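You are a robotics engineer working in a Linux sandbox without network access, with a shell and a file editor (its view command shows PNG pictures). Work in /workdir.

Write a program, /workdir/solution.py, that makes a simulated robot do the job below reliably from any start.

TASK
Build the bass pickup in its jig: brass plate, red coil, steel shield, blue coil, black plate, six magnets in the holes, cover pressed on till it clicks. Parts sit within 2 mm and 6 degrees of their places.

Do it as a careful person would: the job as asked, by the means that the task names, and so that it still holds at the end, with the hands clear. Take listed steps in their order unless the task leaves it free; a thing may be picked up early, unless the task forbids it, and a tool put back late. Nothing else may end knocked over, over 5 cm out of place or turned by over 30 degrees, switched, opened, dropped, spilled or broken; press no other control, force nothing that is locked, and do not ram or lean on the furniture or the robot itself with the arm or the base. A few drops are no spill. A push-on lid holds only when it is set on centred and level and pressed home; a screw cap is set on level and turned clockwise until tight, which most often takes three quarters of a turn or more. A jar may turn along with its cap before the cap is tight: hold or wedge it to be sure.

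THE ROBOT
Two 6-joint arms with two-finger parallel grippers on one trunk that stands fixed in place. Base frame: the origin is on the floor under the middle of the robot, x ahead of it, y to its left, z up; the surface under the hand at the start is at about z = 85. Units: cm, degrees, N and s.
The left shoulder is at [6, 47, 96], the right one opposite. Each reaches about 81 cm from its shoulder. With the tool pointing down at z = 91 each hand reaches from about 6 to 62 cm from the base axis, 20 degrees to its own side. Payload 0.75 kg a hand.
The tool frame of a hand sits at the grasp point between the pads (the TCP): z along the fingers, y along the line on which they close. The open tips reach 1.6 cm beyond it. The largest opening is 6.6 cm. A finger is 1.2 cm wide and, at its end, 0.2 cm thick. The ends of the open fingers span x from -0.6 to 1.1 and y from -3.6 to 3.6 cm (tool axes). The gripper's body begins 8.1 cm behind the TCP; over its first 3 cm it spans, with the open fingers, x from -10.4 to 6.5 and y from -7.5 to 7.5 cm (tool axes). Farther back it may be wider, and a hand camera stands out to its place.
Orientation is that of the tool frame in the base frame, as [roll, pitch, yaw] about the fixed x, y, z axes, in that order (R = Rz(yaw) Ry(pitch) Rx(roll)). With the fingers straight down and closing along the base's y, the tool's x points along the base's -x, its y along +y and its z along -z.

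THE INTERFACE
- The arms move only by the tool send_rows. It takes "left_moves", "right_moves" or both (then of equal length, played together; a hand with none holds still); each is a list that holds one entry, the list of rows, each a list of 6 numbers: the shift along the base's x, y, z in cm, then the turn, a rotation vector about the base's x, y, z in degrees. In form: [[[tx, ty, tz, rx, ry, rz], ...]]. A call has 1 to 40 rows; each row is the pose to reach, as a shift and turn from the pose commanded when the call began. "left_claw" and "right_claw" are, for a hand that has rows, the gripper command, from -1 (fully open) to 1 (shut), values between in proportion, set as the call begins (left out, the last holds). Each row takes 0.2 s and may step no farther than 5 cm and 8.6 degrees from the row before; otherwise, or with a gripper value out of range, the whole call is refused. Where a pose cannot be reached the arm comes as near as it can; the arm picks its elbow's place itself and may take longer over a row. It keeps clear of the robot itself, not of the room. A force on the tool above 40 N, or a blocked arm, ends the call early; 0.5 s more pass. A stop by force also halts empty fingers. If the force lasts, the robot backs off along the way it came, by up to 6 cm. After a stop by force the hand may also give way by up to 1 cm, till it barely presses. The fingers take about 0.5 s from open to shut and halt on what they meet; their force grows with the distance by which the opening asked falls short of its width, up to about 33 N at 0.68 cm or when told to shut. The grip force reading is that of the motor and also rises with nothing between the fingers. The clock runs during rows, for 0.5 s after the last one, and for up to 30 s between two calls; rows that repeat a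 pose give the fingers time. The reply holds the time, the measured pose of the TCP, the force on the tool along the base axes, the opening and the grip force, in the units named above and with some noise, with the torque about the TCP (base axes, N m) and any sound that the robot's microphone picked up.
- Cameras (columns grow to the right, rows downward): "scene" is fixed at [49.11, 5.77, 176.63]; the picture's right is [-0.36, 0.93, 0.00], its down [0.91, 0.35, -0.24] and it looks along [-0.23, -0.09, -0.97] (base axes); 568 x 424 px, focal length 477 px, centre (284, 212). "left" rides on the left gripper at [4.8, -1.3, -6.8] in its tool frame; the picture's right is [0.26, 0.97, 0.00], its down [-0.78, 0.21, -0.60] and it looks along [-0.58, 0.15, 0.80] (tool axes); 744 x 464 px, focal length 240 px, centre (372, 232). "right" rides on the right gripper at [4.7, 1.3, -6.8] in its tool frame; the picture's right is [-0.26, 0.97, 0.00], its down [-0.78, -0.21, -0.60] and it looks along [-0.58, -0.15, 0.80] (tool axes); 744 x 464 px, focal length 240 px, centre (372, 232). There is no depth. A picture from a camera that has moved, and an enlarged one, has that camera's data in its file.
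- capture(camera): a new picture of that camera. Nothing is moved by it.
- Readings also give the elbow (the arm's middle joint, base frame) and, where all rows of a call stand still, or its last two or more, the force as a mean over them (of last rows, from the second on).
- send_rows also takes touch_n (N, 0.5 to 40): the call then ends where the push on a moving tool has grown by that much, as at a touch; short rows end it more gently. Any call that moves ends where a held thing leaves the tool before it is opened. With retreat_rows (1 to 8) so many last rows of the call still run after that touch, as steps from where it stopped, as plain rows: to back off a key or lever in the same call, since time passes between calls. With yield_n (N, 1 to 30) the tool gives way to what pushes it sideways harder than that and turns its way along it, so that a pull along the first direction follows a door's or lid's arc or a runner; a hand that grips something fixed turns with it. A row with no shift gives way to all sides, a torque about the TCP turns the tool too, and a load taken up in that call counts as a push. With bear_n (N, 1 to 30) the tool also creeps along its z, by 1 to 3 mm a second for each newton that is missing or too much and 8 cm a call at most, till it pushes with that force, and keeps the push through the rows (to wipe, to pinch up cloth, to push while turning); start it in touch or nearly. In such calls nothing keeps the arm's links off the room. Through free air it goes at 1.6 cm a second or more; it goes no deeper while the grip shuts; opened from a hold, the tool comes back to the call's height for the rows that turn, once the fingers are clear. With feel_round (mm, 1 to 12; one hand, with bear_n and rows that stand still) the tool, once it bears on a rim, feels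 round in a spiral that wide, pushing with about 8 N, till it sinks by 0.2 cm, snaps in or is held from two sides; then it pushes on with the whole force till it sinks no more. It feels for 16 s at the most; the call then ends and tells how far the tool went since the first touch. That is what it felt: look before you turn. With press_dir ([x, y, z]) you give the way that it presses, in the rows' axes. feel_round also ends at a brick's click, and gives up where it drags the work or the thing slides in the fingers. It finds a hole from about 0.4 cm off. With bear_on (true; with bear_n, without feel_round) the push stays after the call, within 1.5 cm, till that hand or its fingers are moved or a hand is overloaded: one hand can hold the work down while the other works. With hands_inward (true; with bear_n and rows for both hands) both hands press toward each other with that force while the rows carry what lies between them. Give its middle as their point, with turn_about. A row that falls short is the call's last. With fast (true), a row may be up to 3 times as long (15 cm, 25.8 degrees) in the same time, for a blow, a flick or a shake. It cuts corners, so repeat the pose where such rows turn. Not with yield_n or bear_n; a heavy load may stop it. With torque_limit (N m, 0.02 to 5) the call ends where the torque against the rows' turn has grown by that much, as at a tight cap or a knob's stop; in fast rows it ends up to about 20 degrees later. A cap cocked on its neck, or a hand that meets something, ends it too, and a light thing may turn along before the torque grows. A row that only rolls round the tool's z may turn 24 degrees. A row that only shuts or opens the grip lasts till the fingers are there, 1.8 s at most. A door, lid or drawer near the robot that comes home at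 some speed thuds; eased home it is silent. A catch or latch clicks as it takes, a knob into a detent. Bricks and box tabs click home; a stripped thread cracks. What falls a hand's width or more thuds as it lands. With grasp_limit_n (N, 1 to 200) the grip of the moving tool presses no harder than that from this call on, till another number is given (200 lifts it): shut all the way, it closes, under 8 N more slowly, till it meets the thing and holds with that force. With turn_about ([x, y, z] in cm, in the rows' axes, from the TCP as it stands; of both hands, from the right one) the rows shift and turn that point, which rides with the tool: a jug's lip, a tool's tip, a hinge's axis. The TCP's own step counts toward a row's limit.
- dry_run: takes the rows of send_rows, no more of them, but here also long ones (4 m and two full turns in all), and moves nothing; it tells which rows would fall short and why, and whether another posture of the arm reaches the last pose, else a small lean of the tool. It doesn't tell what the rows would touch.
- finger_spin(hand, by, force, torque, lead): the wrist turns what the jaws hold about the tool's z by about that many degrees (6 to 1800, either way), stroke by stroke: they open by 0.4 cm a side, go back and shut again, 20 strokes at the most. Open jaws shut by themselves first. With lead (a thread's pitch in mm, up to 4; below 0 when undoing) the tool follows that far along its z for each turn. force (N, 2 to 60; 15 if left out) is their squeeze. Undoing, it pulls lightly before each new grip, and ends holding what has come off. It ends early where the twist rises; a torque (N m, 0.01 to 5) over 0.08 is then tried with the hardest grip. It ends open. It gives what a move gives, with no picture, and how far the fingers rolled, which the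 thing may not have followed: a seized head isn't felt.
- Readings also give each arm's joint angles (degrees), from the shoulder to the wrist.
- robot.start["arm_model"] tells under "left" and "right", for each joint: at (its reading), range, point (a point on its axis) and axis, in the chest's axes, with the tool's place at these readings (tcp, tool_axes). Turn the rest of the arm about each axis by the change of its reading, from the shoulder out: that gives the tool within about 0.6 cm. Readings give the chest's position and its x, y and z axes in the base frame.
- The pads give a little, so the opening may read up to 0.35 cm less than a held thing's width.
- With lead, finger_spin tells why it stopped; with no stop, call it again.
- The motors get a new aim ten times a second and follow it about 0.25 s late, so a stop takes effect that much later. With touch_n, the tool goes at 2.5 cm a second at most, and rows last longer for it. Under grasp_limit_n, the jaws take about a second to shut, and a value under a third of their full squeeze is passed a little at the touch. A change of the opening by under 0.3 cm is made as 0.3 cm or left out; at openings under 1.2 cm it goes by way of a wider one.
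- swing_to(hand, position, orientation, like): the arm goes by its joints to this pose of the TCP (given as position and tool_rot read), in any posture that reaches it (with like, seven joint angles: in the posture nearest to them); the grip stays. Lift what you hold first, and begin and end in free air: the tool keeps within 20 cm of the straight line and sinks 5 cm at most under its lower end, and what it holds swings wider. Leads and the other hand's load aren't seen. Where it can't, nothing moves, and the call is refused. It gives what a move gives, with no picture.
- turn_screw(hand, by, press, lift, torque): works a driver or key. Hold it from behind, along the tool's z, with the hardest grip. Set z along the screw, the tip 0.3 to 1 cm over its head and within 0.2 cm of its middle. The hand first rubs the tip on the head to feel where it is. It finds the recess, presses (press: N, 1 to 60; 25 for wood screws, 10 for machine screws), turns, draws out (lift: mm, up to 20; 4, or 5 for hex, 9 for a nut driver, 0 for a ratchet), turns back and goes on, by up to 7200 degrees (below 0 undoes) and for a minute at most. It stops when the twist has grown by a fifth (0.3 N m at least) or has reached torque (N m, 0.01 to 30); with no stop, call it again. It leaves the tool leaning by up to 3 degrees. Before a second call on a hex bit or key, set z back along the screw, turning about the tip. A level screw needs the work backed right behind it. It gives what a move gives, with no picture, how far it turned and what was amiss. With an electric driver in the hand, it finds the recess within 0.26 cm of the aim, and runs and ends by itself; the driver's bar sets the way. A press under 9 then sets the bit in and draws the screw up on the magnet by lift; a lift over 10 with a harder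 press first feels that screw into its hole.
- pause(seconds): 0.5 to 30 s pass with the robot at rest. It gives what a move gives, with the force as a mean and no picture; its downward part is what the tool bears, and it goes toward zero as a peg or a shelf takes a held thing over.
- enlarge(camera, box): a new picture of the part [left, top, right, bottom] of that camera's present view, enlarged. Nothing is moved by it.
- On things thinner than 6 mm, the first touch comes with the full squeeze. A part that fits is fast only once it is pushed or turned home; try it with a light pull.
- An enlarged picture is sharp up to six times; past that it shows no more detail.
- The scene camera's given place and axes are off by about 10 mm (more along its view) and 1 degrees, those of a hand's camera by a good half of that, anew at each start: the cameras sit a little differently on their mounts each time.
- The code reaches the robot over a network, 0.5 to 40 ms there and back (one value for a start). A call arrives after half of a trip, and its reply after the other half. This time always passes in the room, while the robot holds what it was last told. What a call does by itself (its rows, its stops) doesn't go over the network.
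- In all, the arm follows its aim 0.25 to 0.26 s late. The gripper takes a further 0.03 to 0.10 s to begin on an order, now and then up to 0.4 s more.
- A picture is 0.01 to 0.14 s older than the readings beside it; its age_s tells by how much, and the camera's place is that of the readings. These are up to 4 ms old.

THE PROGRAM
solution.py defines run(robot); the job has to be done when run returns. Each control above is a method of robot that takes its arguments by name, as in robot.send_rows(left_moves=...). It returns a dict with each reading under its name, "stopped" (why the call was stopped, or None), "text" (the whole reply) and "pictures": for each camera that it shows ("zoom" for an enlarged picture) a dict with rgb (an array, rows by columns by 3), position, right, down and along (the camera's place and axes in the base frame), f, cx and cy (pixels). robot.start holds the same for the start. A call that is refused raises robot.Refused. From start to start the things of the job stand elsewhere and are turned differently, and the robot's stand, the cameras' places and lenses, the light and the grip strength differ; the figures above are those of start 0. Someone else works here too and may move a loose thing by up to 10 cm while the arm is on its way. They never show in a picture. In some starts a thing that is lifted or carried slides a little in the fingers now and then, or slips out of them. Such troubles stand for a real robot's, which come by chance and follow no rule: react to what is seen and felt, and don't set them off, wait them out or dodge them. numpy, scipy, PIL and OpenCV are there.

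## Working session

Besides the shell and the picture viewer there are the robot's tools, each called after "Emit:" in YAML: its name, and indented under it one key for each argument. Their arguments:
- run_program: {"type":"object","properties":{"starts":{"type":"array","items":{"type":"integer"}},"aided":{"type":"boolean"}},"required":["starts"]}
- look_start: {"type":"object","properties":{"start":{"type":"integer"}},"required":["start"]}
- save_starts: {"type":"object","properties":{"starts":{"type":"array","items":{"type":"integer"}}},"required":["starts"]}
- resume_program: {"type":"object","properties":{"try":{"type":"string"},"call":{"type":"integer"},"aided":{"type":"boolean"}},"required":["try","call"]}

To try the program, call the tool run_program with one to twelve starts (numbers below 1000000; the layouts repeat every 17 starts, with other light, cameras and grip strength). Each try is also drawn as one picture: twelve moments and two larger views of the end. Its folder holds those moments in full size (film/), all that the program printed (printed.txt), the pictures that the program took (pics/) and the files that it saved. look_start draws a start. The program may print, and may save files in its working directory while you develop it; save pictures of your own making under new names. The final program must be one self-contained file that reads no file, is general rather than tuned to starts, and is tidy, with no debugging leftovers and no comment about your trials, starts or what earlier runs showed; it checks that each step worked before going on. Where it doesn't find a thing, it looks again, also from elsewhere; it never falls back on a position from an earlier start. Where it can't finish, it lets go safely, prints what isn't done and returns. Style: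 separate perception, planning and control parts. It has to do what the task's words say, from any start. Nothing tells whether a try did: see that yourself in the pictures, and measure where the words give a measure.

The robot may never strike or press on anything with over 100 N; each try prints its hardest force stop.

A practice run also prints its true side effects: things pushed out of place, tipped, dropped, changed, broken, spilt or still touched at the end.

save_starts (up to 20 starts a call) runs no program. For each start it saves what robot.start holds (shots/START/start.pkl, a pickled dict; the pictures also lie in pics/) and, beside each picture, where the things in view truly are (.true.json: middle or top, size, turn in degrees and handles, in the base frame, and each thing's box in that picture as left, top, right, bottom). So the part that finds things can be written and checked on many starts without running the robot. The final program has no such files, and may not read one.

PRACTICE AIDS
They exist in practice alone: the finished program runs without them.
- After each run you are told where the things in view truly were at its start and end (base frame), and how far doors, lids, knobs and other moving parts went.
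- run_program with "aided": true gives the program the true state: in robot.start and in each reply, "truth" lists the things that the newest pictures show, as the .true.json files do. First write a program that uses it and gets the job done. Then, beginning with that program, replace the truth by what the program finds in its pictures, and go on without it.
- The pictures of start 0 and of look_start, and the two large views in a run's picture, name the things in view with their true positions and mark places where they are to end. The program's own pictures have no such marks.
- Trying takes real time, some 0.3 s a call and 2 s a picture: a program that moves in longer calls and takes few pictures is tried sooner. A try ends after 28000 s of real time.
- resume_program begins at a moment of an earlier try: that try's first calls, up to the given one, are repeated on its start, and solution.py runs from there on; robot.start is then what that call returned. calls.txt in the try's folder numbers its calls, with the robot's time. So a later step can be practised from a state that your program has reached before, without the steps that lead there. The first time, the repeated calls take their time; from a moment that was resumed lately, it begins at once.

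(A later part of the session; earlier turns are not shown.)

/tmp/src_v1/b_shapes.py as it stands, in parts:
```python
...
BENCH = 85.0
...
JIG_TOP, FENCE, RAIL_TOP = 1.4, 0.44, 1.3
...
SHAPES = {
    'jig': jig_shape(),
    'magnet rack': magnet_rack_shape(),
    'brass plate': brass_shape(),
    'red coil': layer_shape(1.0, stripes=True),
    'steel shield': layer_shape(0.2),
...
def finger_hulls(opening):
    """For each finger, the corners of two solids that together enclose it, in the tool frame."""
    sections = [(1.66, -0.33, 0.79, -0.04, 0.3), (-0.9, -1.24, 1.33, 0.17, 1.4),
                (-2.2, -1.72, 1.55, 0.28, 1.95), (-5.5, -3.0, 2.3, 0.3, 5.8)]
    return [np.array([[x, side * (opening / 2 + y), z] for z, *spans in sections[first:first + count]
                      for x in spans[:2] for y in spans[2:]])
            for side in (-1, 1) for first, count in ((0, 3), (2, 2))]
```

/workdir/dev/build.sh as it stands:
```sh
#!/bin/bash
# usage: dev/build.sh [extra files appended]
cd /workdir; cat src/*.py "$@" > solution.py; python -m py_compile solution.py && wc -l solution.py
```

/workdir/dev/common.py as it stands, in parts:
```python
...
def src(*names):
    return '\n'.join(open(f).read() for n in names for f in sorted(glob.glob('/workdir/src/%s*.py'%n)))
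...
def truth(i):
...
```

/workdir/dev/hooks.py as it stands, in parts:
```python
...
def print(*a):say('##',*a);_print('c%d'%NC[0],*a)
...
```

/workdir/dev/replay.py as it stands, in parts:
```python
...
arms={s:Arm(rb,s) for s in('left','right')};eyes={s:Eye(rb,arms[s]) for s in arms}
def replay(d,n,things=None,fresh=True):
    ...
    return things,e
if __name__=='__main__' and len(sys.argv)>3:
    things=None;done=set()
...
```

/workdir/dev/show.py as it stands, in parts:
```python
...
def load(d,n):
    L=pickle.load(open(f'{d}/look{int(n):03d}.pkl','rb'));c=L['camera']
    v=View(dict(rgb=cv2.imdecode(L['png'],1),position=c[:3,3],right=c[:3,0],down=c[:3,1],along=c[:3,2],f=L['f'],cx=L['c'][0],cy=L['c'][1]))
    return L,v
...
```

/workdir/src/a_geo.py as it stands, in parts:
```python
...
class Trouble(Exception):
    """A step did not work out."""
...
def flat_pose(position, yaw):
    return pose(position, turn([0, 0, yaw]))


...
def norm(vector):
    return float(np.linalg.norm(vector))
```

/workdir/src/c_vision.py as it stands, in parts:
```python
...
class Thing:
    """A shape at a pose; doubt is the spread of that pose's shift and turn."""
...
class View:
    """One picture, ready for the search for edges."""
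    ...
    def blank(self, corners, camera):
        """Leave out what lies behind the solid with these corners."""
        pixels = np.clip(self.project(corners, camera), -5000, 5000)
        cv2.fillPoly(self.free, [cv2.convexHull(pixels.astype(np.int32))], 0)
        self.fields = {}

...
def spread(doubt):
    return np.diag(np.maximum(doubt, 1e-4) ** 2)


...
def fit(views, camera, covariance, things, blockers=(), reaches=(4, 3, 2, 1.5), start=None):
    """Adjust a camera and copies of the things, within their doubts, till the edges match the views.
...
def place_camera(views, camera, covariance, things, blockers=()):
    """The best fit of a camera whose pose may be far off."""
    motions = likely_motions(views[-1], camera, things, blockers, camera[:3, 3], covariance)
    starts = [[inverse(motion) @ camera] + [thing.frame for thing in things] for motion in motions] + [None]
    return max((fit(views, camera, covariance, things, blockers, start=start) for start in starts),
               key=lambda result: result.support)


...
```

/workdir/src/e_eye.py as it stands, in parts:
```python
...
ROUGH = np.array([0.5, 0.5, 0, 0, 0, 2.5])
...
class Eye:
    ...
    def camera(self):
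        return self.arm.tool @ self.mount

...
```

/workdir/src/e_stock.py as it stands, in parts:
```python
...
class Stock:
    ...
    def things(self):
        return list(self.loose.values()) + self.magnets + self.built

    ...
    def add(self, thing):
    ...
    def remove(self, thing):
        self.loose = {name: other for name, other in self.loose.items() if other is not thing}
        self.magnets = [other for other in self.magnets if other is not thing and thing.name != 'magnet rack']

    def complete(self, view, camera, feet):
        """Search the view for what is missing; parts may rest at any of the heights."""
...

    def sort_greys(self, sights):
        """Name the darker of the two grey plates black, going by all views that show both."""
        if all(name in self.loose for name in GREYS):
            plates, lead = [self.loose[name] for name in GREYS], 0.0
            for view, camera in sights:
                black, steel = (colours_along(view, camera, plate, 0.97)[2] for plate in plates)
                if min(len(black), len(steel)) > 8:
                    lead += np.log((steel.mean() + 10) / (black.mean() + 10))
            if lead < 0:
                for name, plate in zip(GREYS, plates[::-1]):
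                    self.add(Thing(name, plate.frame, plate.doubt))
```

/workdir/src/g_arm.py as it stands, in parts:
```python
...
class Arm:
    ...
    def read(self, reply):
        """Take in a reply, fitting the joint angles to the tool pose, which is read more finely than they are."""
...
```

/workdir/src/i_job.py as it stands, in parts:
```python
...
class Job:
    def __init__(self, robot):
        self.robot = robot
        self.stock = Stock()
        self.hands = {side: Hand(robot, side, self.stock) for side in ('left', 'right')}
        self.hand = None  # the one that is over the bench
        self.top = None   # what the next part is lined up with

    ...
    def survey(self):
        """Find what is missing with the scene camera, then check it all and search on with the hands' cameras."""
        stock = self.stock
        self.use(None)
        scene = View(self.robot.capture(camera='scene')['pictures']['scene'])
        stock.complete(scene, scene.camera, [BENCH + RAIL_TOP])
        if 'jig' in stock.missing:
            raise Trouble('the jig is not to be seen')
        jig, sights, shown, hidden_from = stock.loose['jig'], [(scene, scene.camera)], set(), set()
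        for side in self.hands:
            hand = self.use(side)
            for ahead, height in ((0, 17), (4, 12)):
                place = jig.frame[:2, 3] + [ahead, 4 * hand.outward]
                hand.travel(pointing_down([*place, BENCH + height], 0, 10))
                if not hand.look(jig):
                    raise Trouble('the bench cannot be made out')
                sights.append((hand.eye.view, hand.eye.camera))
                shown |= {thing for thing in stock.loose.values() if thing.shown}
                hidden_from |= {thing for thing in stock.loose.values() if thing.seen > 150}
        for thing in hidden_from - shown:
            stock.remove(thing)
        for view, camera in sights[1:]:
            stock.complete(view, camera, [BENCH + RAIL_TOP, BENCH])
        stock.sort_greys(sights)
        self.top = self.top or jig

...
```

View /workdir/dev/a.png

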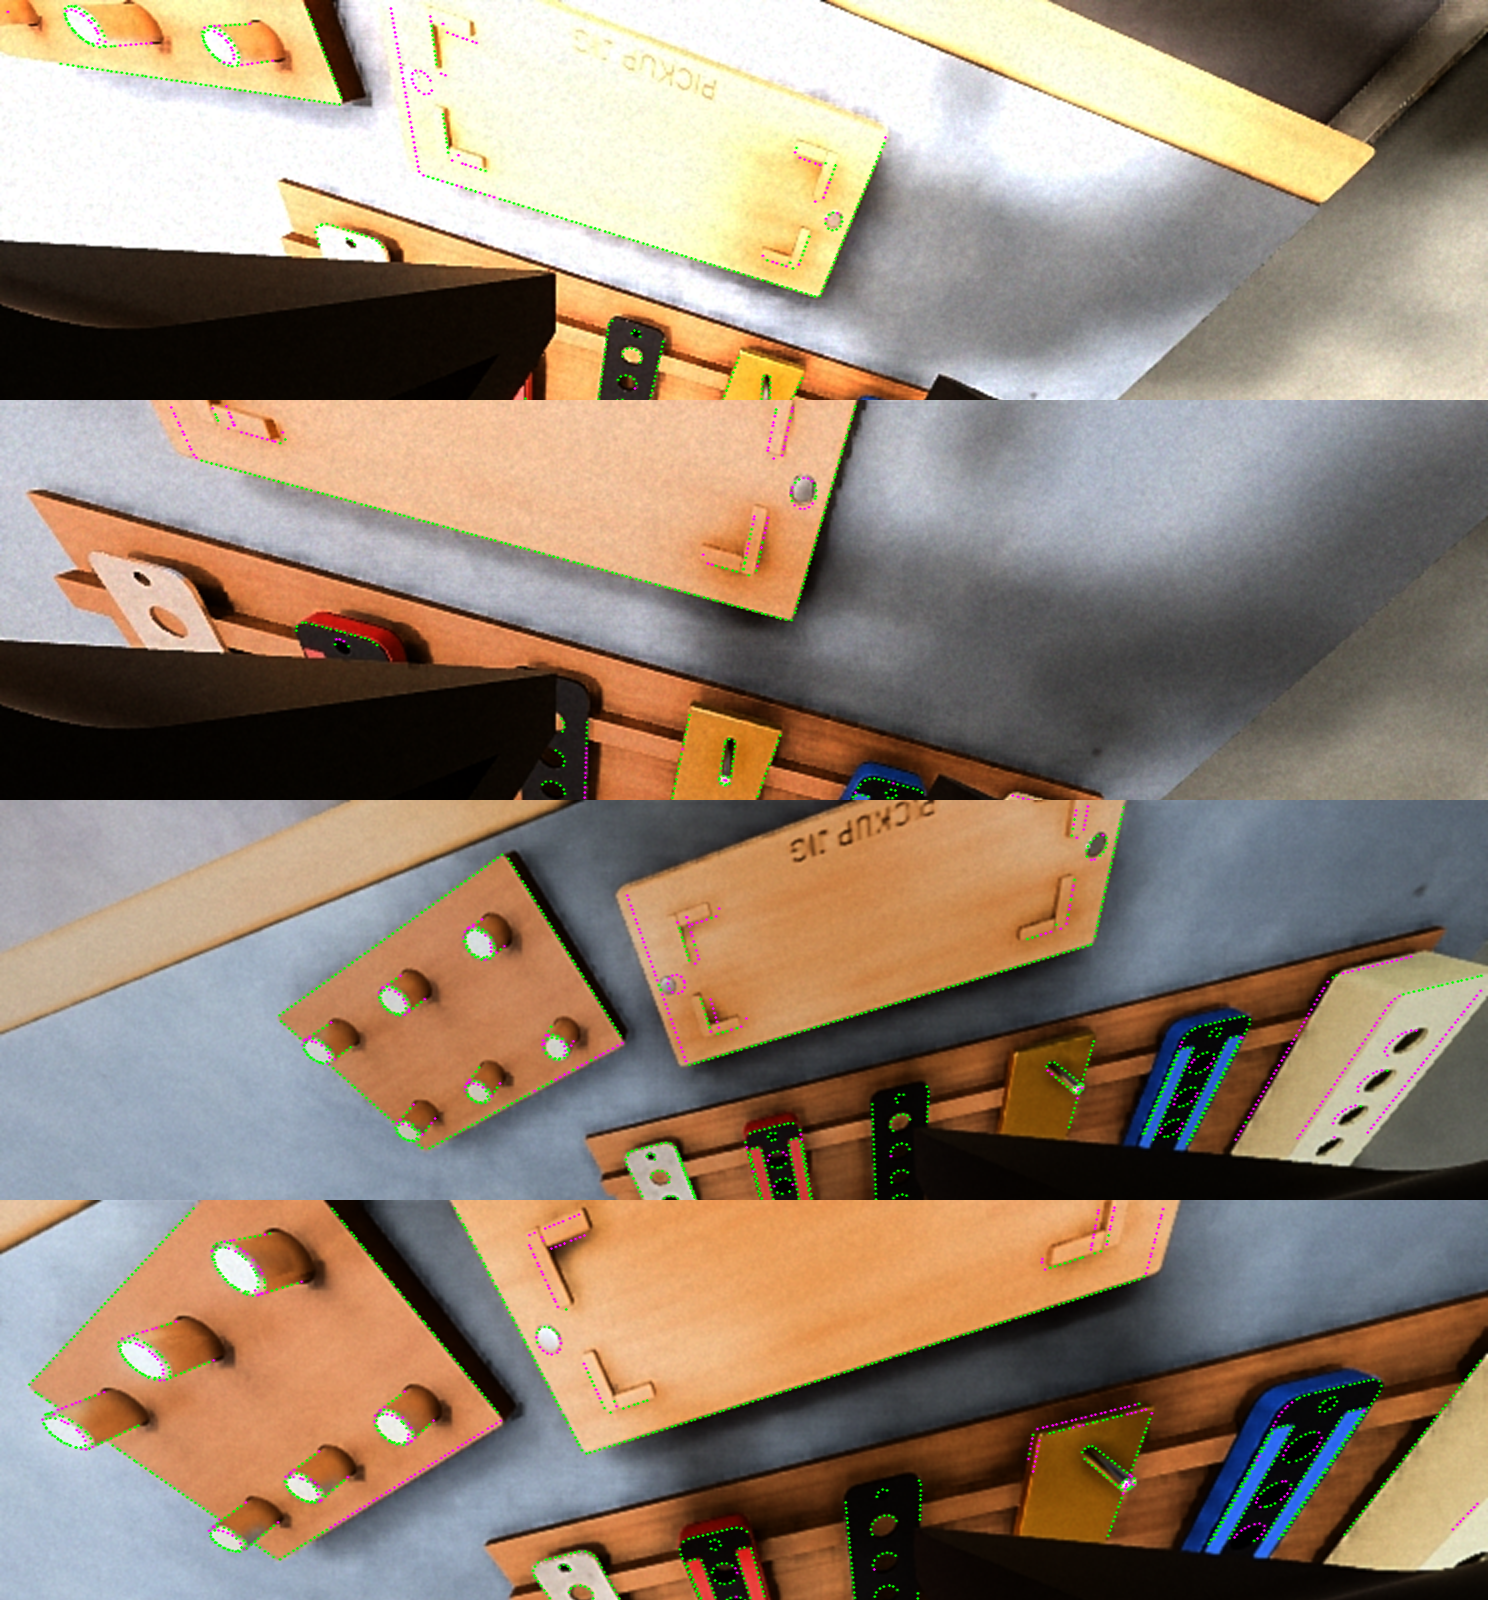

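```bash
cd /workdir && cat >> dev/common.py <<'EOF'
def truth_of(lst):
    out=[]
    for t in lst:
        n={'pole magnet':'magnet','pickup cover':'cover','pickup parts rack':'parts rack'}.get(t['name'],t['name'])
        if n in SHAPES: out.append(Thing(n,flat_pose([t['centre'][0],t['centre'][1],t['foot_top_z'][0]],t['yaw'])))
    return out
def compare(things,T):
    "similarity fit of estimate to truth"
    P=[(t,min((u for u in T if u.name==t.name),key=lambda u:norm(u.frame[:2,3]-t.frame[:2,3]))) for t in things if t.name!='magnet' and any(u.name==t.name for u in T)]
    a=np.array([complex(*t.frame[:2,3]) for t,u in P]);b=np.array([complex(*u.frame[:2,3]) for t,u in P])
    k=np.vdot(b-b.mean(),a-a.mean())/np.vdot(b-b.mean(),b-b.mean());r=a-a.mean()-k*(b-b.mean())
    return 'scale %.3f yaw %.1f shift (%.1f %.1f) res '%(abs(k),np.angle(k,deg=True),(a-b).mean().real,(a-b).mean().imag)+' '.join('%s(%.2f %.2f)'%(t.name[:3],x.real,x.imag) for (t,u),x in zip(P,r))
EOF
cat > dev/t12.py <<'EOF'
exec(open('dev/replay.py').read().split("if __name__")[0])
for st in sys.argv[1:]:
    d='runs/016_start'+st;things=None;done=set();T=truth(int(st)%17)
    print(st,compare([Thing(*t) for t in load(d,1)[0]['things']],T))
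    for n in range(1,5):
        s=load(d,n)[0]['side'];things,e=replay(d,n,things,s not in done);done.add(s)
        print('    ',compare(things,T),' doubt',things[0].doubt[:2],things[2].doubt[:2])
EOF
python dev/t12.py 18 27 8 5 | cut -c1-250
```

```text
18 scale 0.914 yaw 1.4 shift (1.2 -1.9) res mag(-1.51 -2.47) cov(0.35 2.33) blu(0.32 1.59) red(0.20 -0.75) bra(0.20 0.85) bla(0.05 -12.89) ste(0.39 11.34)
1 True 2.0s jig:492/54[ 0.18  0.48 -0.12] mag:192/83[0.12 0.65 0.72] cov:145/71[ 0.12 -0.36 -0.37] blu:582/92[-0.19 -0.27 -0.76] red:120/90 bra:301/82 ste:287/91 mag:111/59[0.17 0.41 0.  ] mag:122/63[ 0.08  0.51 -0.01]
     scale 0.893 yaw 0.8 shift (1.1 -1.9) res mag(-1.36 -2.28) cov(0.46 2.40) blu(0.16 1.62) red(0.22 -0.80) bra(0.22 0.81) bla(-0.10 -12.78) ste(0.39 11.04)  doubt [0.16 0.19] [0.3 0.2]
2 True 1.0s jig:551/77 cov:135/75 blu:742/91 bra:385/75 ste:245/81
     scale 0.894 yaw 0.9 shift (1.1 -1.9) res mag(-1.37 -2.25) cov(0.38 2.41) blu(0.21 1.63) red(0.14 -0.85) bra(0.28 0.80) bla(-0.09 -12.78) ste(0.45 11.05)  doubt [0.08 0.09] [0.16 0.11]
3 True 1.7s jig:497/66 mag:425/84 blu:495/87 red:647/88 bra:164/80 bla:387/96 ste:260/94 mag:75/70[0.24 0.61 0.  ] mag:72/69 mag:73/60 mag:92/59[0.23 0.49 0.  ] mag:88/62[ 0.18  0.49 -0.  ] mag:87/63[ 0.08  0.49 -0.  ]
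     scale 0.895 yaw 0.9 shift (1.1 -1.9) res mag(-1.36 -2.25) cov(0.37 2.38) blu(0.22 1.65) red(0.13 -0.87) bra(0.27 0.76) bla(-0.05 -12.66) ste(0.41 11.00)  doubt [0.05 0.05] [0.16 0.11]
4 True 1.6s jig:574/79[ 0.01 -0.36 -0.07] mag:485/73 cov:76/71 blu:672/86 red:702/87 bra:311/69 bla:315/97 ste:322/92 mag:110/74 mag:111/68 mag:113/60 mag:151/60 mag:155/64 mag:165/65
     scale 0.897 yaw 0.9 shift (1.1 -1.9) res mag(-1.34 -2.24) cov(0.38 2.44) blu(0.22 1.61) red(0.13 -0.86) bra(0.27 0.72) bla(-0.05 -12.68) ste(0.40 10.99)  doubt [0.05 0.05] [0.16 0.06]
27 scale 1.342 yaw -17.8 shift (-3.2 -2.7) res mag(13.51 2.70) cov(-3.90 -0.38) blu(-1.17 1.36) red(6.91 6.56) bra(1.57 3.05) bla(4.28 4.92) ste(-21.20 -18.21)
1 True 1.0s jig:517/93 mag:147/96 cov:346/95 blu:615/91 red:347/89 bra:338/75 bla:127/75 mag:97/68
     scale 1.353 yaw -17.7 shift (-3.2 -2.7) res mag(13.45 2.62) cov(-3.90 -0.42) blu(-1.17 1.36) red(6.97 6.53) bra(1.60 3.11) bla(4.30 4.89) ste(-21.25 -18.08)  doubt [0.18 0.2 ] [0.26 0.19]
2 True 0.5s jig:527/96 cov:312/96 blu:695/90 red:615/90 bra:404/80 bla:167/86
     scale 1.354 yaw -17.7 shift (-3.2 -2.7) res mag(13.45 2.61) cov(-3.90 -0.41) blu(-1.16 1.36) red(6.96 6.54) bra(1.58 3.10) bla(4.32 4.87) ste(-21.25 -18.07)  doubt [0.08 0.09] [0.11 0.08]
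3 True 1.7s jig:497/92 mag:270/95 cov:210/94 blu:180/86 red:452/87 bra:317/74 bla:380/86 mag:82/77[-0.23 -0.25 -0.  ] mag:77/68 mag:75/73 mag:101/65[-0.24 -0.21  0.  ] mag:95/70 mag:88/60
     scale 1.354 yaw -17.7 shift (-3.2 -2.7) res mag(13.44 2.64) cov(-3.92 -0.40) blu(-1.17 1.35) red(6.98 6.53) bra(1.57 3.09) bla(4.34 4.86) ste(-21.25 -18.07)  doubt [0.05 0.05] [0.06 0.05]
4 True 1.1s jig:598/94 mag:350/96 cov:370/96 blu:347/76 red:602/87 bra:303/85 bla:437/85 mag:115/76 mag:110/65 mag:101/59 mag:155/72 mag:145/65 mag:133/60
     scale 1.355 yaw -17.7 shift (-3.2 -2.7) res mag(13.45 2.64) cov(-3.91 -0.40) blu(-1.16 1.36) red(6.97 6.53) bra(1.56 3.08) bla(4.34 4.86) ste(-21.25 -18.07)  doubt [0.05 0.05] [0.05 0.05]
8 scale 0.843 yaw 0.9 shift (0.4 0.3) res mag(-1.74 -1.60) cov(0.28 2.81) blu(0.34 1.74) red(0.33 -1.24) bra(0.23 0.71) bla(0.40 -12.63) ste(0.16 10.20)
1 True 1.8s jig:490/83 mag:260/95 cov:382/86 blu:635/93 red:482/83 bra:128/68 ste:77/98 mag:133/69 mag:111/63
     scale 0.844 yaw 1.0 shift (0.4 0.3) res mag(-1.73 -1.52) cov(0.24 2.77) blu(0.27 1.76) red(0.33 -1.37) bra(0.35 0.80) bla(0.40 -12.64) ste(0.15 10.21)  doubt [0.18 0.19] [0.26 0.18]
2 True 0.5s jig:564/92 mag:122/95 cov:410/89 blu:797/90 red:795/85 bra:317/75 bla:262/91 ste:142/98
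     scale 0.846 yaw 1.0 shift (0.5 0.3) res mag(-1.76 -1.51) cov(0.24 2.80) blu(0.26 1.78) red(0.27 -1.30) bra(0.29 0.81) bla(0.53 -12.83) ste(0.16 10.25)  doubt [0.07 0.08] [0.1  0.07]
3 True 1.5s jig:844/95 mag:287/96 cov:220/92 blu:157/80 red:500/86 bra:269/86 bla:125/94 ste:252/94 mag:70/63 mag:66/58 mag:63/67 mag:81/67 mag:78/64 mag:72/58
     scale 0.846 yaw 0.9 shift (0.5 0.3) res mag(-1.76 -1.56) cov(0.27 2.81) blu(0.27 1.76) red(0.29 -1.24) bra(0.26 0.78) bla(0.50 -12.80) ste(0.17 10.25)  doubt [0.05 0.05] [0.06 0.05]
4 True 0.8s jig:576/94 mag:325/96 cov:372/91 blu:340/77 red:572/91 bra:191/83 bla:117/90 ste:295/91 mag:92/67 mag:87/56 mag:85/55 mag:116/54 mag:110/67 mag:101/58
     scale 0.846 yaw 0.9 shift (0.5 0.3) res mag(-1.75 -1.55) cov(0.26 2.82) blu(0.28 1.76) red(0.29 -1.24) bra(0.27 0.77) bla(0.48 -12.79) ste(0.17 10.24)  doubt [0.05 0.05] [0.05 0.05]
5 scale 0.999 yaw 1.2 shift (-0.0 0.5) res mag(-0.11 0.04) cov(0.04 -0.01) blu(-0.04 -0.03) red(0.53 -0.00) bra(-0.17 -0.00) bla(-0.10 0.00) ste(-0.15 0.01)
1 True 2.1s jig:483/78 mag:197/93 cov:182/90 blu:535/91 red:175/87[-0.69 -0.02  0.03] bra:295/76 bla:285/87 ste:120/95 mag:137/55 mag:111/60
     scale 1.001 yaw 0.9 shift (-0.1 0.6) res mag(0.05 -0.02) cov(0.05 0.01) blu(-0.02 0.00) red(-0.04 -0.01) bra(-0.01 0.01) bla(-0.04 0.01) ste(0.00 -0.00)  doubt [0.16 0.17] [0.27 0.17]
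2 True 0.9s jig:532/87 cov:231/93 blu:747/88 red:590/93 bra:394/64 bla:245/89 ste:250/94
     scale 1.002 yaw 0.9 shift (-0.1 0.5) res mag(0.06 -0.02) cov(0.05 0.02) blu(0.01 0.00) red(-0.03 -0.01) bra(-0.04 -0.00) bla(-0.03 0.01) ste(-0.01 -0.00)  doubt [0.06 0.07] [0.1  0.07]
3 True 2.6s jig:508/81 mag:402/94 cov:230/85 blu:190/83 red:557/89 bra:147/63 bla:390/73 ste:120/95 mag:85/41 mag:80/60 mag:75/61 mag:106/40 mag:96/63 mag:87/67
     scale 1.001 yaw 0.9 shift (-0.1 0.5) res mag(0.04 0.01) cov(0.04 0.03) blu(0.01 -0.01) red(-0.03 -0.02) bra(-0.04 -0.01) bla(-0.04 0.01) ste(0.02 -0.02)  doubt [0.05 0.05] [0.06 0.05]
4 True 1.1s jig:533/92 mag:340/92 cov:386/84 blu:557/76 red:807/84 bra:230/71 bla:407/90 ste:122/88 mag:132/50 mag:117/63 mag:106/65 mag:160/64 mag:140/76
     scale 1.001 yaw 0.9 shift (-0.1 0.5) res mag(0.04 0.01) cov(0.03 0.03) blu(-0.01 0.00) red(-0.04 -0.02) bra(0.01 -0.02) bla(-0.03 0.01) ste(0.01 -0.01)  doubt [0.05 0.05] [0.05 0.05]
```

```bash
cd /workdir && python - <<'EOF'
s=open('dev/common.py').read()
s=s.replace("for u in T if u.name==t.name),key=lambda u:norm(u.frame[:2,3]-t.frame[:2,3]))) for t in things if t.name!='magnet' and any(u.name==t.name for u in T)]","for u in T if u.name==t.name or {u.name,t.name}=={'black plate','steel shield'}),key=lambda u:norm(u.frame[:2,3]-t.frame[:2,3]))) for t in things if t.name!='magnet' and any(u.name==t.name for u in T)]\n    P=[(t,u) for t,u in P if norm(u.frame[:2,3]-t.frame[:2,3])<5.5]")
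open('dev/common.py','w').write(s)
EOF
python dev/t12.py 18 27 8 | grep -v True| cut -c1-250
```

```text
18 scale 1.042 yaw 1.3 shift (1.2 -1.9) res mag(-0.01 -0.19) cov(0.06 -0.11) blu(0.04 -0.01) red(-0.02 0.10) bra(-0.06 0.07) bla(-0.06 0.09) ste(0.05 0.05)
     scale 1.019 yaw 0.8 shift (1.1 -1.9) res mag(0.12 -0.03) cov(0.16 -0.02) blu(-0.12 0.04) red(0.00 0.04) bra(-0.03 0.04) bla(-0.09 -0.08) ste(-0.05 0.01)  doubt [0.16 0.19] [0.3 0.2]
     scale 1.020 yaw 0.8 shift (1.1 -1.9) res mag(0.12 -0.00) cov(0.07 -0.01) blu(-0.08 0.04) red(-0.07 -0.01) bra(0.03 0.03) bla(-0.10 -0.07) ste(0.03 0.02)  doubt [0.08 0.09] [0.16 0.11]
     scale 1.019 yaw 0.9 shift (1.1 -1.9) res mag(0.10 -0.03) cov(0.08 -0.00) blu(-0.06 0.09) red(-0.08 -0.04) bra(0.03 -0.01) bla(-0.06 0.04) ste(-0.01 -0.05)  doubt [0.05 0.05] [0.16 0.11]
     scale 1.021 yaw 0.8 shift (1.1 -1.9) res mag(0.12 -0.01) cov(0.09 0.06) blu(-0.06 0.05) red(-0.08 -0.03) bra(0.02 -0.04) bla(-0.06 0.04) ste(-0.02 -0.07)  doubt [0.05 0.05] [0.16 0.06]
27 scale 0.988 yaw -0.1 shift (1.2 1.0) res mag(0.07 -0.02) cov(0.05 0.05) blu(-0.01 -0.00) red(-0.06 -0.00) bra(0.02 -0.04) bla(-0.06 0.03)
     scale 1.002 yaw -0.0 shift (1.2 1.0) res mag(0.02 -0.04) cov(0.04 -0.01) blu(-0.02 -0.01) red(-0.02 0.01) bra(0.04 0.02) bla(-0.06 0.03)  doubt [0.18 0.2 ] [0.26 0.19]
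     scale 1.002 yaw -0.1 shift (1.2 1.1) res mag(0.02 -0.04) cov(0.04 -0.00) blu(-0.02 -0.01) red(-0.03 0.02) bra(0.01 0.01) bla(-0.03 0.02)  doubt [0.08 0.09] [0.11 0.08]
     scale 1.003 yaw -0.1 shift (1.2 1.1) res mag(0.01 -0.01) cov(0.03 0.01) blu(-0.02 -0.01) red(-0.01 0.01) bra(0.00 0.00) bla(-0.02 0.00)  doubt [0.05 0.05] [0.06 0.05]
     scale 1.003 yaw -0.1 shift (1.2 1.1) res mag(0.02 -0.02) cov(0.03 0.01) blu(-0.01 -0.01) red(-0.02 0.01) bra(-0.00 -0.00) bla(-0.02 0.01)  doubt [0.05 0.05] [0.05 0.05]
8 scale 0.999 yaw 0.8 shift (0.4 0.3) res mag(0.02 -0.02) cov(-0.02 0.04) blu(0.05 -0.01) red(0.03 -0.00) bra(-0.06 -0.05) bla(-0.05 0.02) ste(0.03 0.02)
     scale 0.999 yaw 0.9 shift (0.4 0.3) res mag(0.03 0.05) cov(-0.06 -0.00) blu(-0.03 0.01) red(0.04 -0.13) bra(0.05 0.04) bla(-0.09 0.02) ste(0.05 0.02)  doubt [0.18 0.19] [0.26 0.18]
     scale 1.004 yaw 1.0 shift (0.5 0.3) res mag(0.02 0.11) cov(-0.04 -0.03) blu(-0.02 -0.01) red(-0.03 -0.04) bra(-0.01 0.04) bla(0.03 -0.10) ste(0.05 0.04)  doubt [0.07 0.08] [0.1  0.07]
     scale 1.004 yaw 0.9 shift (0.5 0.3) res mag(0.01 0.05) cov(-0.01 -0.01) blu(-0.01 -0.02) red(-0.02 0.01) bra(-0.03 0.02) bla(0.01 -0.08) ste(0.05 0.03)  doubt [0.05 0.05] [0.06 0.05]
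     scale 1.004 yaw 0.9 shift (0.5 0.3) res mag(0.02 0.06) cov(-0.02 0.01) blu(-0.00 -0.02) red(-0.01 0.00) bra(-0.02 0.00) bla(0.00 -0.07) ste(0.04 0.01)  doubt [0.05 0.05] [0.05 0.05]
```

```bash
cd /workdir && cat > dev/t13.py <<'EOF'
exec(open('dev/replay.py').read().split("if __name__")[0])
for st in sys.argv[1:]:
    d='runs/016_start'+st;T=truth(int(st)%17)
    for n in (1,3):
        things=[Thing(*t) for t in load(d,1)[0]['things']]
        L,v=load(d,n);a=arms[L['side']];a.calibration.state=L['state'].copy();a.calibration.covariance=L['cov'].copy()
        for c in finger_hulls(L['opening']):v.blank(c,L['mount'])
        cam,cov,_=a.calibration.camera(L['q'],L['mount'])
        r=place_camera([v],cam,cov,things)
        print(st,n,compare(r.things,T)[:12],'%.2f z %.2f sd %.2f'%(r.support,r.camera[2,3]-cam[2,3],r.covariance[2,2]**.5),end=' | ')
        for k in range(4):
            r=fit([v],cam,cov,things,start=[r.camera]+[t.frame for t in r.things])
            print(compare(r.things,T)[5:12],'%.2f z %.2f'%(r.support,r.camera[2,3]-cam[2,3]),end=' | ')
        print()
        print('      loose:',end='')
        for t in things:t.doubt=t.doubt*[3,3,1,1,1,1]
        for k in range(4):
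            r=fit([v],cam,cov,things,start=[r.camera]+[t.frame for t in r.things])
            print(compare(r.things,T)[5:12],'%.2f z %.2f sd %.2f'%(r.support,r.camera[2,3]-cam[2,3],r.covariance[2,2]**.5),end=' | ')
        print()
EOF
python dev/t13.py 18 27 8 5
```

```text
18 1 scale 1.034  0.70 z 1.08 sd 0.18 |  1.030  0.71 z 0.92 |  1.030  0.71 z 0.92 |  1.030  0.71 z 0.93 |  1.031  0.71 z 0.94 | 
      loose: 1.028  0.70 z 0.86 sd 0.15 |  1.016  0.73 z 0.46 sd 0.11 |  1.016  0.74 z 0.47 sd 0.11 |  1.016  0.74 z 0.47 sd 0.12 | 
18 3 scale 1.006  0.85 z 0.07 sd 0.04 |  1.007  0.85 z 0.07 |  1.006  0.85 z 0.07 |  1.007  0.85 z 0.07 |  1.006  0.85 z 0.07 | 
      loose: 1.004  0.85 z 0.07 sd 0.04 |  1.004  0.85 z 0.07 sd 0.04 |  1.004  0.85 z 0.07 sd 0.04 |  1.004  0.85 z 0.07 sd 0.04 | 
27 1 scale 1.002  0.90 z 0.04 sd 0.08 |  1.002  0.88 z 0.06 |  1.002  0.89 z 0.06 |  1.002  0.89 z 0.06 |  1.002  0.89 z 0.06 | 
      loose: 1.002  0.89 z 0.05 sd 0.08 |  1.002  0.88 z 0.04 sd 0.08 |  1.002  0.89 z 0.05 sd 0.08 |  1.002  0.88 z 0.06 sd 0.08 | 
27 3 scale 0.998  0.80 z 0.37 sd 0.10 |  1.003  0.85 z 0.53 |  1.003  0.85 z 0.53 |  1.003  0.85 z 0.53 |  1.004  0.85 z 0.53 | 
      loose: 1.004  0.85 z 0.54 sd 0.04 |  1.004  0.86 z 0.54 sd 0.04 |  1.004  0.86 z 0.54 sd 0.04 |  1.004  0.85 z 0.54 sd 0.04 | 
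8 1 scale 0.998  0.86 z 0.32 sd 0.06 |  0.999  0.86 z 0.32 |  0.999  0.86 z 0.32 |  0.999  0.85 z 0.32 |  0.999  0.86 z 0.32 | 
      loose: 0.999  0.86 z 0.31 sd 0.06 |  0.999  0.86 z 0.31 sd 0.06 |  0.999  0.86 z 0.31 sd 0.06 |  0.999  0.85 z 0.32 sd 0.06 | 
8 3 scale 1.003  0.88 z -0.00 sd 0.07 |  1.003  0.88 z -0.00 |  1.003  0.88 z -0.00 |  1.003  0.88 z -0.00 |  1.003  0.88 z -0.00 | 
      loose: 1.003  0.89 z 0.01 sd 0.07 |  1.003  0.89 z 0.00 sd 0.07 |  1.003  0.88 z -0.00 sd 0.07 |  1.003  0.88 z 0.00 sd 0.08 | 
5 1 scale 1.003  0.83 z 0.16 sd 0.07 |  1.003  0.83 z 0.16 |  1.003  0.82 z 0.17 |  1.003  0.82 z 0.16 |  1.003  0.82 z 0.17 | 
      loose: 1.003  0.82 z 0.17 sd 0.07 |  1.003  0.83 z 0.16 sd 0.07 |  1.003  0.82 z 0.16 sd 0.07 |  1.003  0.82 z 0.16 sd 0.07 | 
5 3 scale 1.002  0.76 z -0.33 sd 0.05 |  1.002  0.76 z -0.33 |  1.002  0.76 z -0.33 |  1.002  0.76 z -0.33 |  1.002  0.76 z -0.33 | 
      loose: 1.002  0.76 z -0.33 sd 0.05 |  1.003  0.76 z -0.33 sd 0.05 |  1.003  0.76 z -0.32 sd 0.05 |  1.003  0.75 z -0.33 sd 0.05 | 
```

```bash
cd /workdir && cat > dev/t14.py <<'EOF'
exec(open('dev/common.py').read());exec(src('a','b','c','d','e'))
import os
for st in range(17,29):
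    o=pickle.load(open(f'runs/011_start{st}/out.pkl','rb'));p=o['scene'];p=p.get('pictures',{}).get('scene',p)
    v=View(p);T=truth(st%17);S=Stock();t0=time.time();S.complete(v,v.camera,[BENCH+RAIL_TOP]);t1=time.time()
    things=[Thing(t.name,t.frame,(3,3,0,0,0,3)) for t in S.loose.values()]
    r=fit([v],v.camera,spread(np.array([.1,.1,3,.1,.1,.1])),things,reaches=(2,2,1.5,1.5,1.5))
    print(st,'%.1fs'%(t1-t0),compare(things,T)[:12],'->',compare(r.things,T)[:12],'sd %.2f'%r.covariance[2,2]**.5,' '.join('%s:%d'%(t.name[:3],100*t.support) for t in r.things))
EOF
python dev/t14.py
```

```text
17 5.3s scale 0.994  -> scale 1.002  sd 0.30 jig:90 mag:92 cov:97 blu:88 red:90 bra:79 bla:83 ste:92
18 6.8s scale 1.042  -> scale 1.011  sd 0.41 jig:75 mag:87 cov:98 blu:94 red:89 bra:85 bla:98 ste:94
19 6.3s scale 1.007  -> scale 1.004  sd 0.37 jig:72 mag:73 cov:83 blu:96 red:72 bra:70 bla:87 ste:54
20 5.6s scale 1.003  -> scale 1.001  sd 0.27 jig:88 mag:93 cov:80 blu:91 red:91 bra:88 bla:96 ste:91
21 6.6s scale 1.006  -> scale 1.007  sd 0.81 jig:80 mag:91 cov:98 blu:89 red:79 bra:58 bla:96 ste:82
22 7.0s scale 0.992  -> scale 1.001  sd 0.31 jig:86 mag:94 cov:87 blu:89 red:89 bra:66 bla:98 ste:90
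23 6.1s scale 0.998  -> scale 1.003  sd 0.61 jig:82 mag:90 cov:98 blu:93 red:92 bra:91 bla:91 ste:75
24 4.9s scale 1.005  -> scale 1.002  sd 0.63 jig:87 mag:91 cov:99 blu:88 red:82 bra:91 bla:96 ste:97
25 5.4s scale 1.010  -> scale 0.999  sd 0.62 jig:84 mag:88 cov:99 blu:96 red:95 bra:64 bla:94 ste:88
26 5.5s scale 1.005  -> scale 0.999  sd 0.55 jig:88 mag:89 cov:99 blu:95 red:93 bra:83 bla:95 ste:84
27 5.5s scale 0.988  -> scale 0.998  sd 0.36 jig:84 mag:80 cov:94 blu:93 red:86 bra:95 bla:88 ste:55
28 6.0s scale 1.019  -> scale 1.003  sd 0.35 jig:83 mag:90 cov:99 blu:90 red:94 bra:91 bla:97 ste:88
```

```bash
cd /workdir && python - <<'EOF'
def sub(fn,a,b,n=1):
    s=open(fn).read();assert s.count(a)>=1,(fn,a);open(fn,'w').write(s.replace(a,b) if n==0 else s.replace(a,b,n))
sub('src/e_stock.py',"""    def sort_greys(""","""    def gauge(self, view):
        \"\"\"Correct the things' places, and give the camera's, by how large the things look in a distant view.\"\"\"
        things = list(self.loose.values())
        adrift = [Thing(thing.name, thing.frame, 6 * ROUGH * [1, 1, 1, 1, 1, 0.2]) for thing in things]
        result = fit([view], view.camera, spread([0.1, 0.1, 3, 0.1, 0.1, 0.1]), adrift, reaches=(2, 2, 1.5, 1.5, 1.5))
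        for thing, found in zip(things, result.things):
            self.remove(thing)
            self.add(Thing(thing.name, found.frame, ROUGH))
        return result.camera

    def sort_greys(""")
sub('src/i_job.py',"""        stock.complete(scene, scene.camera, [BENCH + RAIL_TOP])
        if 'jig' in stock.missing:
            raise Trouble('the jig is not to be seen')
        jig, sights, shown, hidden_from = stock.loose['jig'], [(scene, scene.camera)], set(), set()
""","""        stock.complete(scene, scene.camera if self.overhead is None else self.overhead, [BENCH + RAIL_TOP])
        if 'jig' in stock.missing:
            raise Trouble('the jig is not to be seen')
        if self.overhead is None:
            self.overhead = stock.gauge(scene)
        jig, sights, shown, hidden_from = stock.loose['jig'], [(scene, self.overhead)], set(), set()
""")
sub('src/i_job.py',"        self.top = None ","        self.overhead = None  # the scene camera's corrected pose\n        self.top = None ")
EOF
dev/build.sh dev/hooks.py
```

```text
1563 solution.py
```

Emit:
run_program:
  starts: [18,27,14,8]
  aided: true

```text
start 18: the program ran to its end; ended at 617 s after 487 calls; force stops 0; side effects: none; picture: runs/017_start18/film.png
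truly, at the start (base frame, cm): brass plate middle [47.8, 1.3, 87.7], turned -2.0 degrees; red coil middle [47.4, -11.5, 86.8], turned -2.0 degrees; steel shield middle [47.1, -17.7, 86.4], turned -2.0 degrees; blue coil middle [48.1, 7.7, 86.8], turned -2.0 degrees; black plate middle [47.6, -5.3, 86.4], turned -2.0 degrees; pole magnet middle [31.3, -19.0, 86.9], turned -80.0 degrees; pole magnet middle [31.9, -23.0, 86.9], turned -80.0 degrees; pole magnet middle [32.6, -26.9, 86.9], turned -80.0 degrees; pole magnet middle [35.0, -18.4, 86.9], turned -80.0 degrees; pole magnet middle [35.7, -22.3, 86.9], turned -80.0 degrees; pole magnet middle [36.3, -26.3, 86.9], turned -80.0 degrees; pickup cover middle [48.3, 14.3, 87.6], turned -2.0 degrees; magnet rack middle [33.8, -22.7, 85.7], turned -80.0 degrees; pickup parts rack middle [47.7, -1.9, 85.6], turned -92.0 degrees; sanding block middle [63.0, -11.0, 86.5], turned -10.0 degrees
truly, at the end (base frame, cm): brass plate middle [34.6, -6.0, 87.8], turned -90.0 degrees; black plate middle [34.6, -5.9, 89.2], turned 90.0 degrees; pole magnet middle [34.6, -3.4, 88.3], turned -78.0 degrees; pole magnet middle [34.6, -6.8, 88.3], turned -81.0 degrees; pole magnet middle [34.6, -10.2, 88.3], turned -63.0 degrees; pole magnet middle [34.6, -1.7, 88.3], turned -67.0 degrees; pole magnet middle [34.6, -5.1, 88.3], turned -39.0 degrees; pole magnet middle [34.6, -8.5, 88.3], turned -53.0 degrees; pickup cover middle [34.6, -6.0, 88.3], turned -90.0 degrees; magnet rack middle [33.4, -23.2, 85.7], turned -80.0 degrees
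c396 Trying again, as the magnet does not go into its place.
c486 The pickup is built.
 bra:wxo red:o ste:o blu:o bla:o mag:o mag:o mag:o mag:o mag:xxxxxx mag:o mag:o cov:o

start 27: the program ran to its end; ended at 446 s after 294 calls; force stops 0; side effects: none; picture: runs/017_start27/film.png
truly, at the start (base frame, cm): brass plate middle [53.0, -1.3, 87.7], turned -3.0 degrees; red coil middle [52.4, -14.1, 86.8], turned -3.0 degrees; steel shield middle [52.1, -20.3, 86.4], turned -3.0 degrees; blue coil middle [53.3, 5.1, 86.8], turned -3.0 degrees; black plate middle [52.7, -7.9, 86.4], turned -3.0 degrees; pole magnet middle [37.2, -16.0, 86.9], turned -96.0 degrees; pole magnet middle [36.8, -20.0, 86.9], turned -96.0 degrees; pole magnet middle [36.3, -24.0, 86.9], turned -96.0 degrees; pole magnet middle [41.0, -16.5, 86.9], turned -96.0 degrees; pole magnet middle [40.5, -20.4, 86.9], turned -96.0 degrees; pole magnet middle [40.1, -24.4, 86.9], turned -96.0 degrees; pickup cover middle [53.6, 11.7, 87.6], turned -3.0 degrees; magnet rack middle [38.7, -20.2, 85.7], turned -96.0 degrees; pickup parts rack middle [52.8, -4.5, 85.6], turned -93.0 degrees; felt buffing block middle [68.0, -18.0, 86.5], turned -78.0 degrees; wax tin lid middle [70.0, -28.0, 87.9], turned -90.0 degrees
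truly, at the end (base frame, cm): brass plate middle [39.6, -1.0, 87.8], turned 90.0 degrees; red coil middle [39.6, -1.0, 87.4], turned 90.0 degrees; steel shield middle [52.1, -20.3, 86.4], turned -3.0 degrees; blue coil middle [39.6, -1.0, 88.6], turned -91.0 degrees; black plate middle [39.6, -1.0, 88.0], turned 90.0 degrees; pole magnet middle [37.2, -16.0, 86.9], turned -96.0 degrees; pole magnet middle [36.8, -20.0, 86.9], turned -96.0 degrees; pole magnet middle [36.3, -24.0, 86.9], turned -96.0 degrees; pole magnet middle [41.0, -16.5, 86.9], turned -96.0 degrees; pole magnet middle [40.5, -20.4, 86.9], turned -96.0 degrees; pole magnet middle [40.1, -24.4, 86.9], turned -96.0 degrees; pickup cover middle [53.6, 11.7, 87.6], turned -3.0 degrees; magnet rack middle [38.7, -20.2, 85.7], turned -96.0 degrees
c156 Trying again, as the steel shield does not go into its place.
c218 Trying again, as the black plate is not where it was.
c233 Trying again, as the black plate is not where it was.
c248 Trying again, as the black plate is not where it was.
c263 Trying again, as the black plate is not where it was.
c278 Trying again, as the black plate is not where it was.
c293 Trying again, as the black plate is not where it was.
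c293 Not done: the black plate could not be put in its place.
 bra:o red:o ste:xxxxxx ste:o blu:o

start 14: the program ran to its end; ended at 597 s after 475 calls; force stops 0; side effects: none; picture: runs/017_start14/film.png
truly, at the start (base frame, cm): brass plate middle [53.2, 5.2, 87.7], turned 0.0 degrees; red coil middle [53.2, -7.6, 86.8], turned 0.0 degrees; steel shield middle [53.2, -13.8, 86.4], turned 0.0 degrees; blue coil middle [53.2, 11.6, 86.8], turned 0.0 degrees; black plate middle [53.2, -1.4, 86.4], turned 0.0 degrees; pole magnet middle [37.4, -11.5, 86.9], turned -101.0 degrees; pole magnet middle [36.6, -15.5, 86.9], turned -101.0 degrees; pole magnet middle [35.8, -19.4, 86.9], turned -101.0 degrees; pole magnet middle [41.1, -12.3, 86.9], turned -101.0 degrees; pole magnet middle [40.4, -16.2, 86.9], turned -101.0 degrees; pole magnet middle [39.6, -20.1, 86.9], turned -101.0 degrees; pickup cover middle [53.2, 18.2, 87.6], turned 0.0 degrees; magnet rack middle [38.5, -15.8, 85.7], turned -101.0 degrees; pickup parts rack middle [53.2, 2.0, 85.6], turned -90.0 degrees
truly, at the end (base frame, cm): brass plate middle [39.6, 4.0, 87.8], turned -90.0 degrees; black plate middle [39.6, 3.9, 89.2], turned 90.0 degrees; pole magnet middle [39.6, 8.2, 88.3], turned -91.0 degrees; pole magnet middle [39.6, 4.8, 88.3], turned -76.0 degrees; pole magnet middle [39.7, 1.4, 88.3], turned -87.0 degrees; pole magnet middle [39.7, 6.5, 88.3], turned -94.0 degrees; pole magnet middle [39.7, 3.1, 88.3], turned -89.0 degrees; pole magnet middle [39.7, -0.3, 88.3], turned -90.0 degrees; pickup cover middle [39.6, 4.0, 88.3], turned -90.0 degrees; magnet rack middle [38.4, -16.0, 85.7], turned -101.0 degrees
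c225 Trying again, as the black plate does not go into its place.
c474 The pickup is built.
 bra:o red:o ste:o blu:o bla:xxxxxx bla:o mag:o mag:o mag:o mag:xo mag:o mag:o cov:o

start 8: the program ran to its end; ended at 565 s after 446 calls; force stops 0; side effects: none; picture: runs/017_start8/film.png
truly, at the start (base frame, cm): brass plate middle [47.4, 6.8, 87.7], turned 0.0 degrees; red coil middle [47.3, -6.0, 86.8], turned 0.0 degrees; steel shield middle [47.3, -12.2, 86.4], turned 0.0 degrees; blue coil middle [47.4, 13.2, 86.8], turned 0.0 degrees; black plate middle [47.3, 0.2, 86.4], turned 0.0 degrees; pole magnet middle [32.5, -3.9, 86.9], turned -94.0 degrees; pole magnet middle [32.2, -7.9, 86.9], turned -94.0 degrees; pole magnet middle [31.9, -11.9, 86.9], turned -94.0 degrees; pole magnet middle [36.3, -4.2, 86.9], turned -94.0 degrees; pole magnet middle [36.0, -8.2, 86.9], turned -94.0 degrees; pole magnet middle [35.7, -12.2, 86.9], turned -94.0 degrees; pickup cover middle [47.5, 19.8, 87.6], turned 0.0 degrees; magnet rack middle [34.1, -8.1, 85.7], turned -94.0 degrees; pickup parts rack middle [47.4, 3.6, 85.6], turned -90.0 degrees; sanding block middle [63.0, 4.0, 86.5], turned -10.0 degrees; felt buffing block middle [63.0, -8.0, 86.5], turned -78.0 degrees
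truly, at the end (base frame, cm): black plate middle [34.6, 8.9, 89.2], turned -90.0 degrees; pole magnet middle [34.6, 13.2, 88.3], turned -74.0 degrees; pole magnet middle [34.6, 9.8, 88.3], turned -83.0 degrees; pole magnet middle [34.6, 6.4, 88.3], turned -91.0 degrees; pole magnet middle [34.6, 11.5, 88.3], turned -96.0 degrees; pole magnet middle [34.6, 8.1, 88.3], turned -81.0 degrees; pole magnet middle [34.6, 4.7, 88.3], turned -80.0 degrees; pickup cover middle [34.6, 9.0, 88.3], turned -90.0 degrees; magnet rack middle [34.0, -8.2, 85.7], turned -94.0 degrees
c158 Trying again, as the steel shield does not go into its place.
c445 The pickup is built.
 bra:wo red:o ste:xxxxxx ste:o blu:o bla:o mag:o mag:o mag:o mag:o mag:o mag:o cov:o
```

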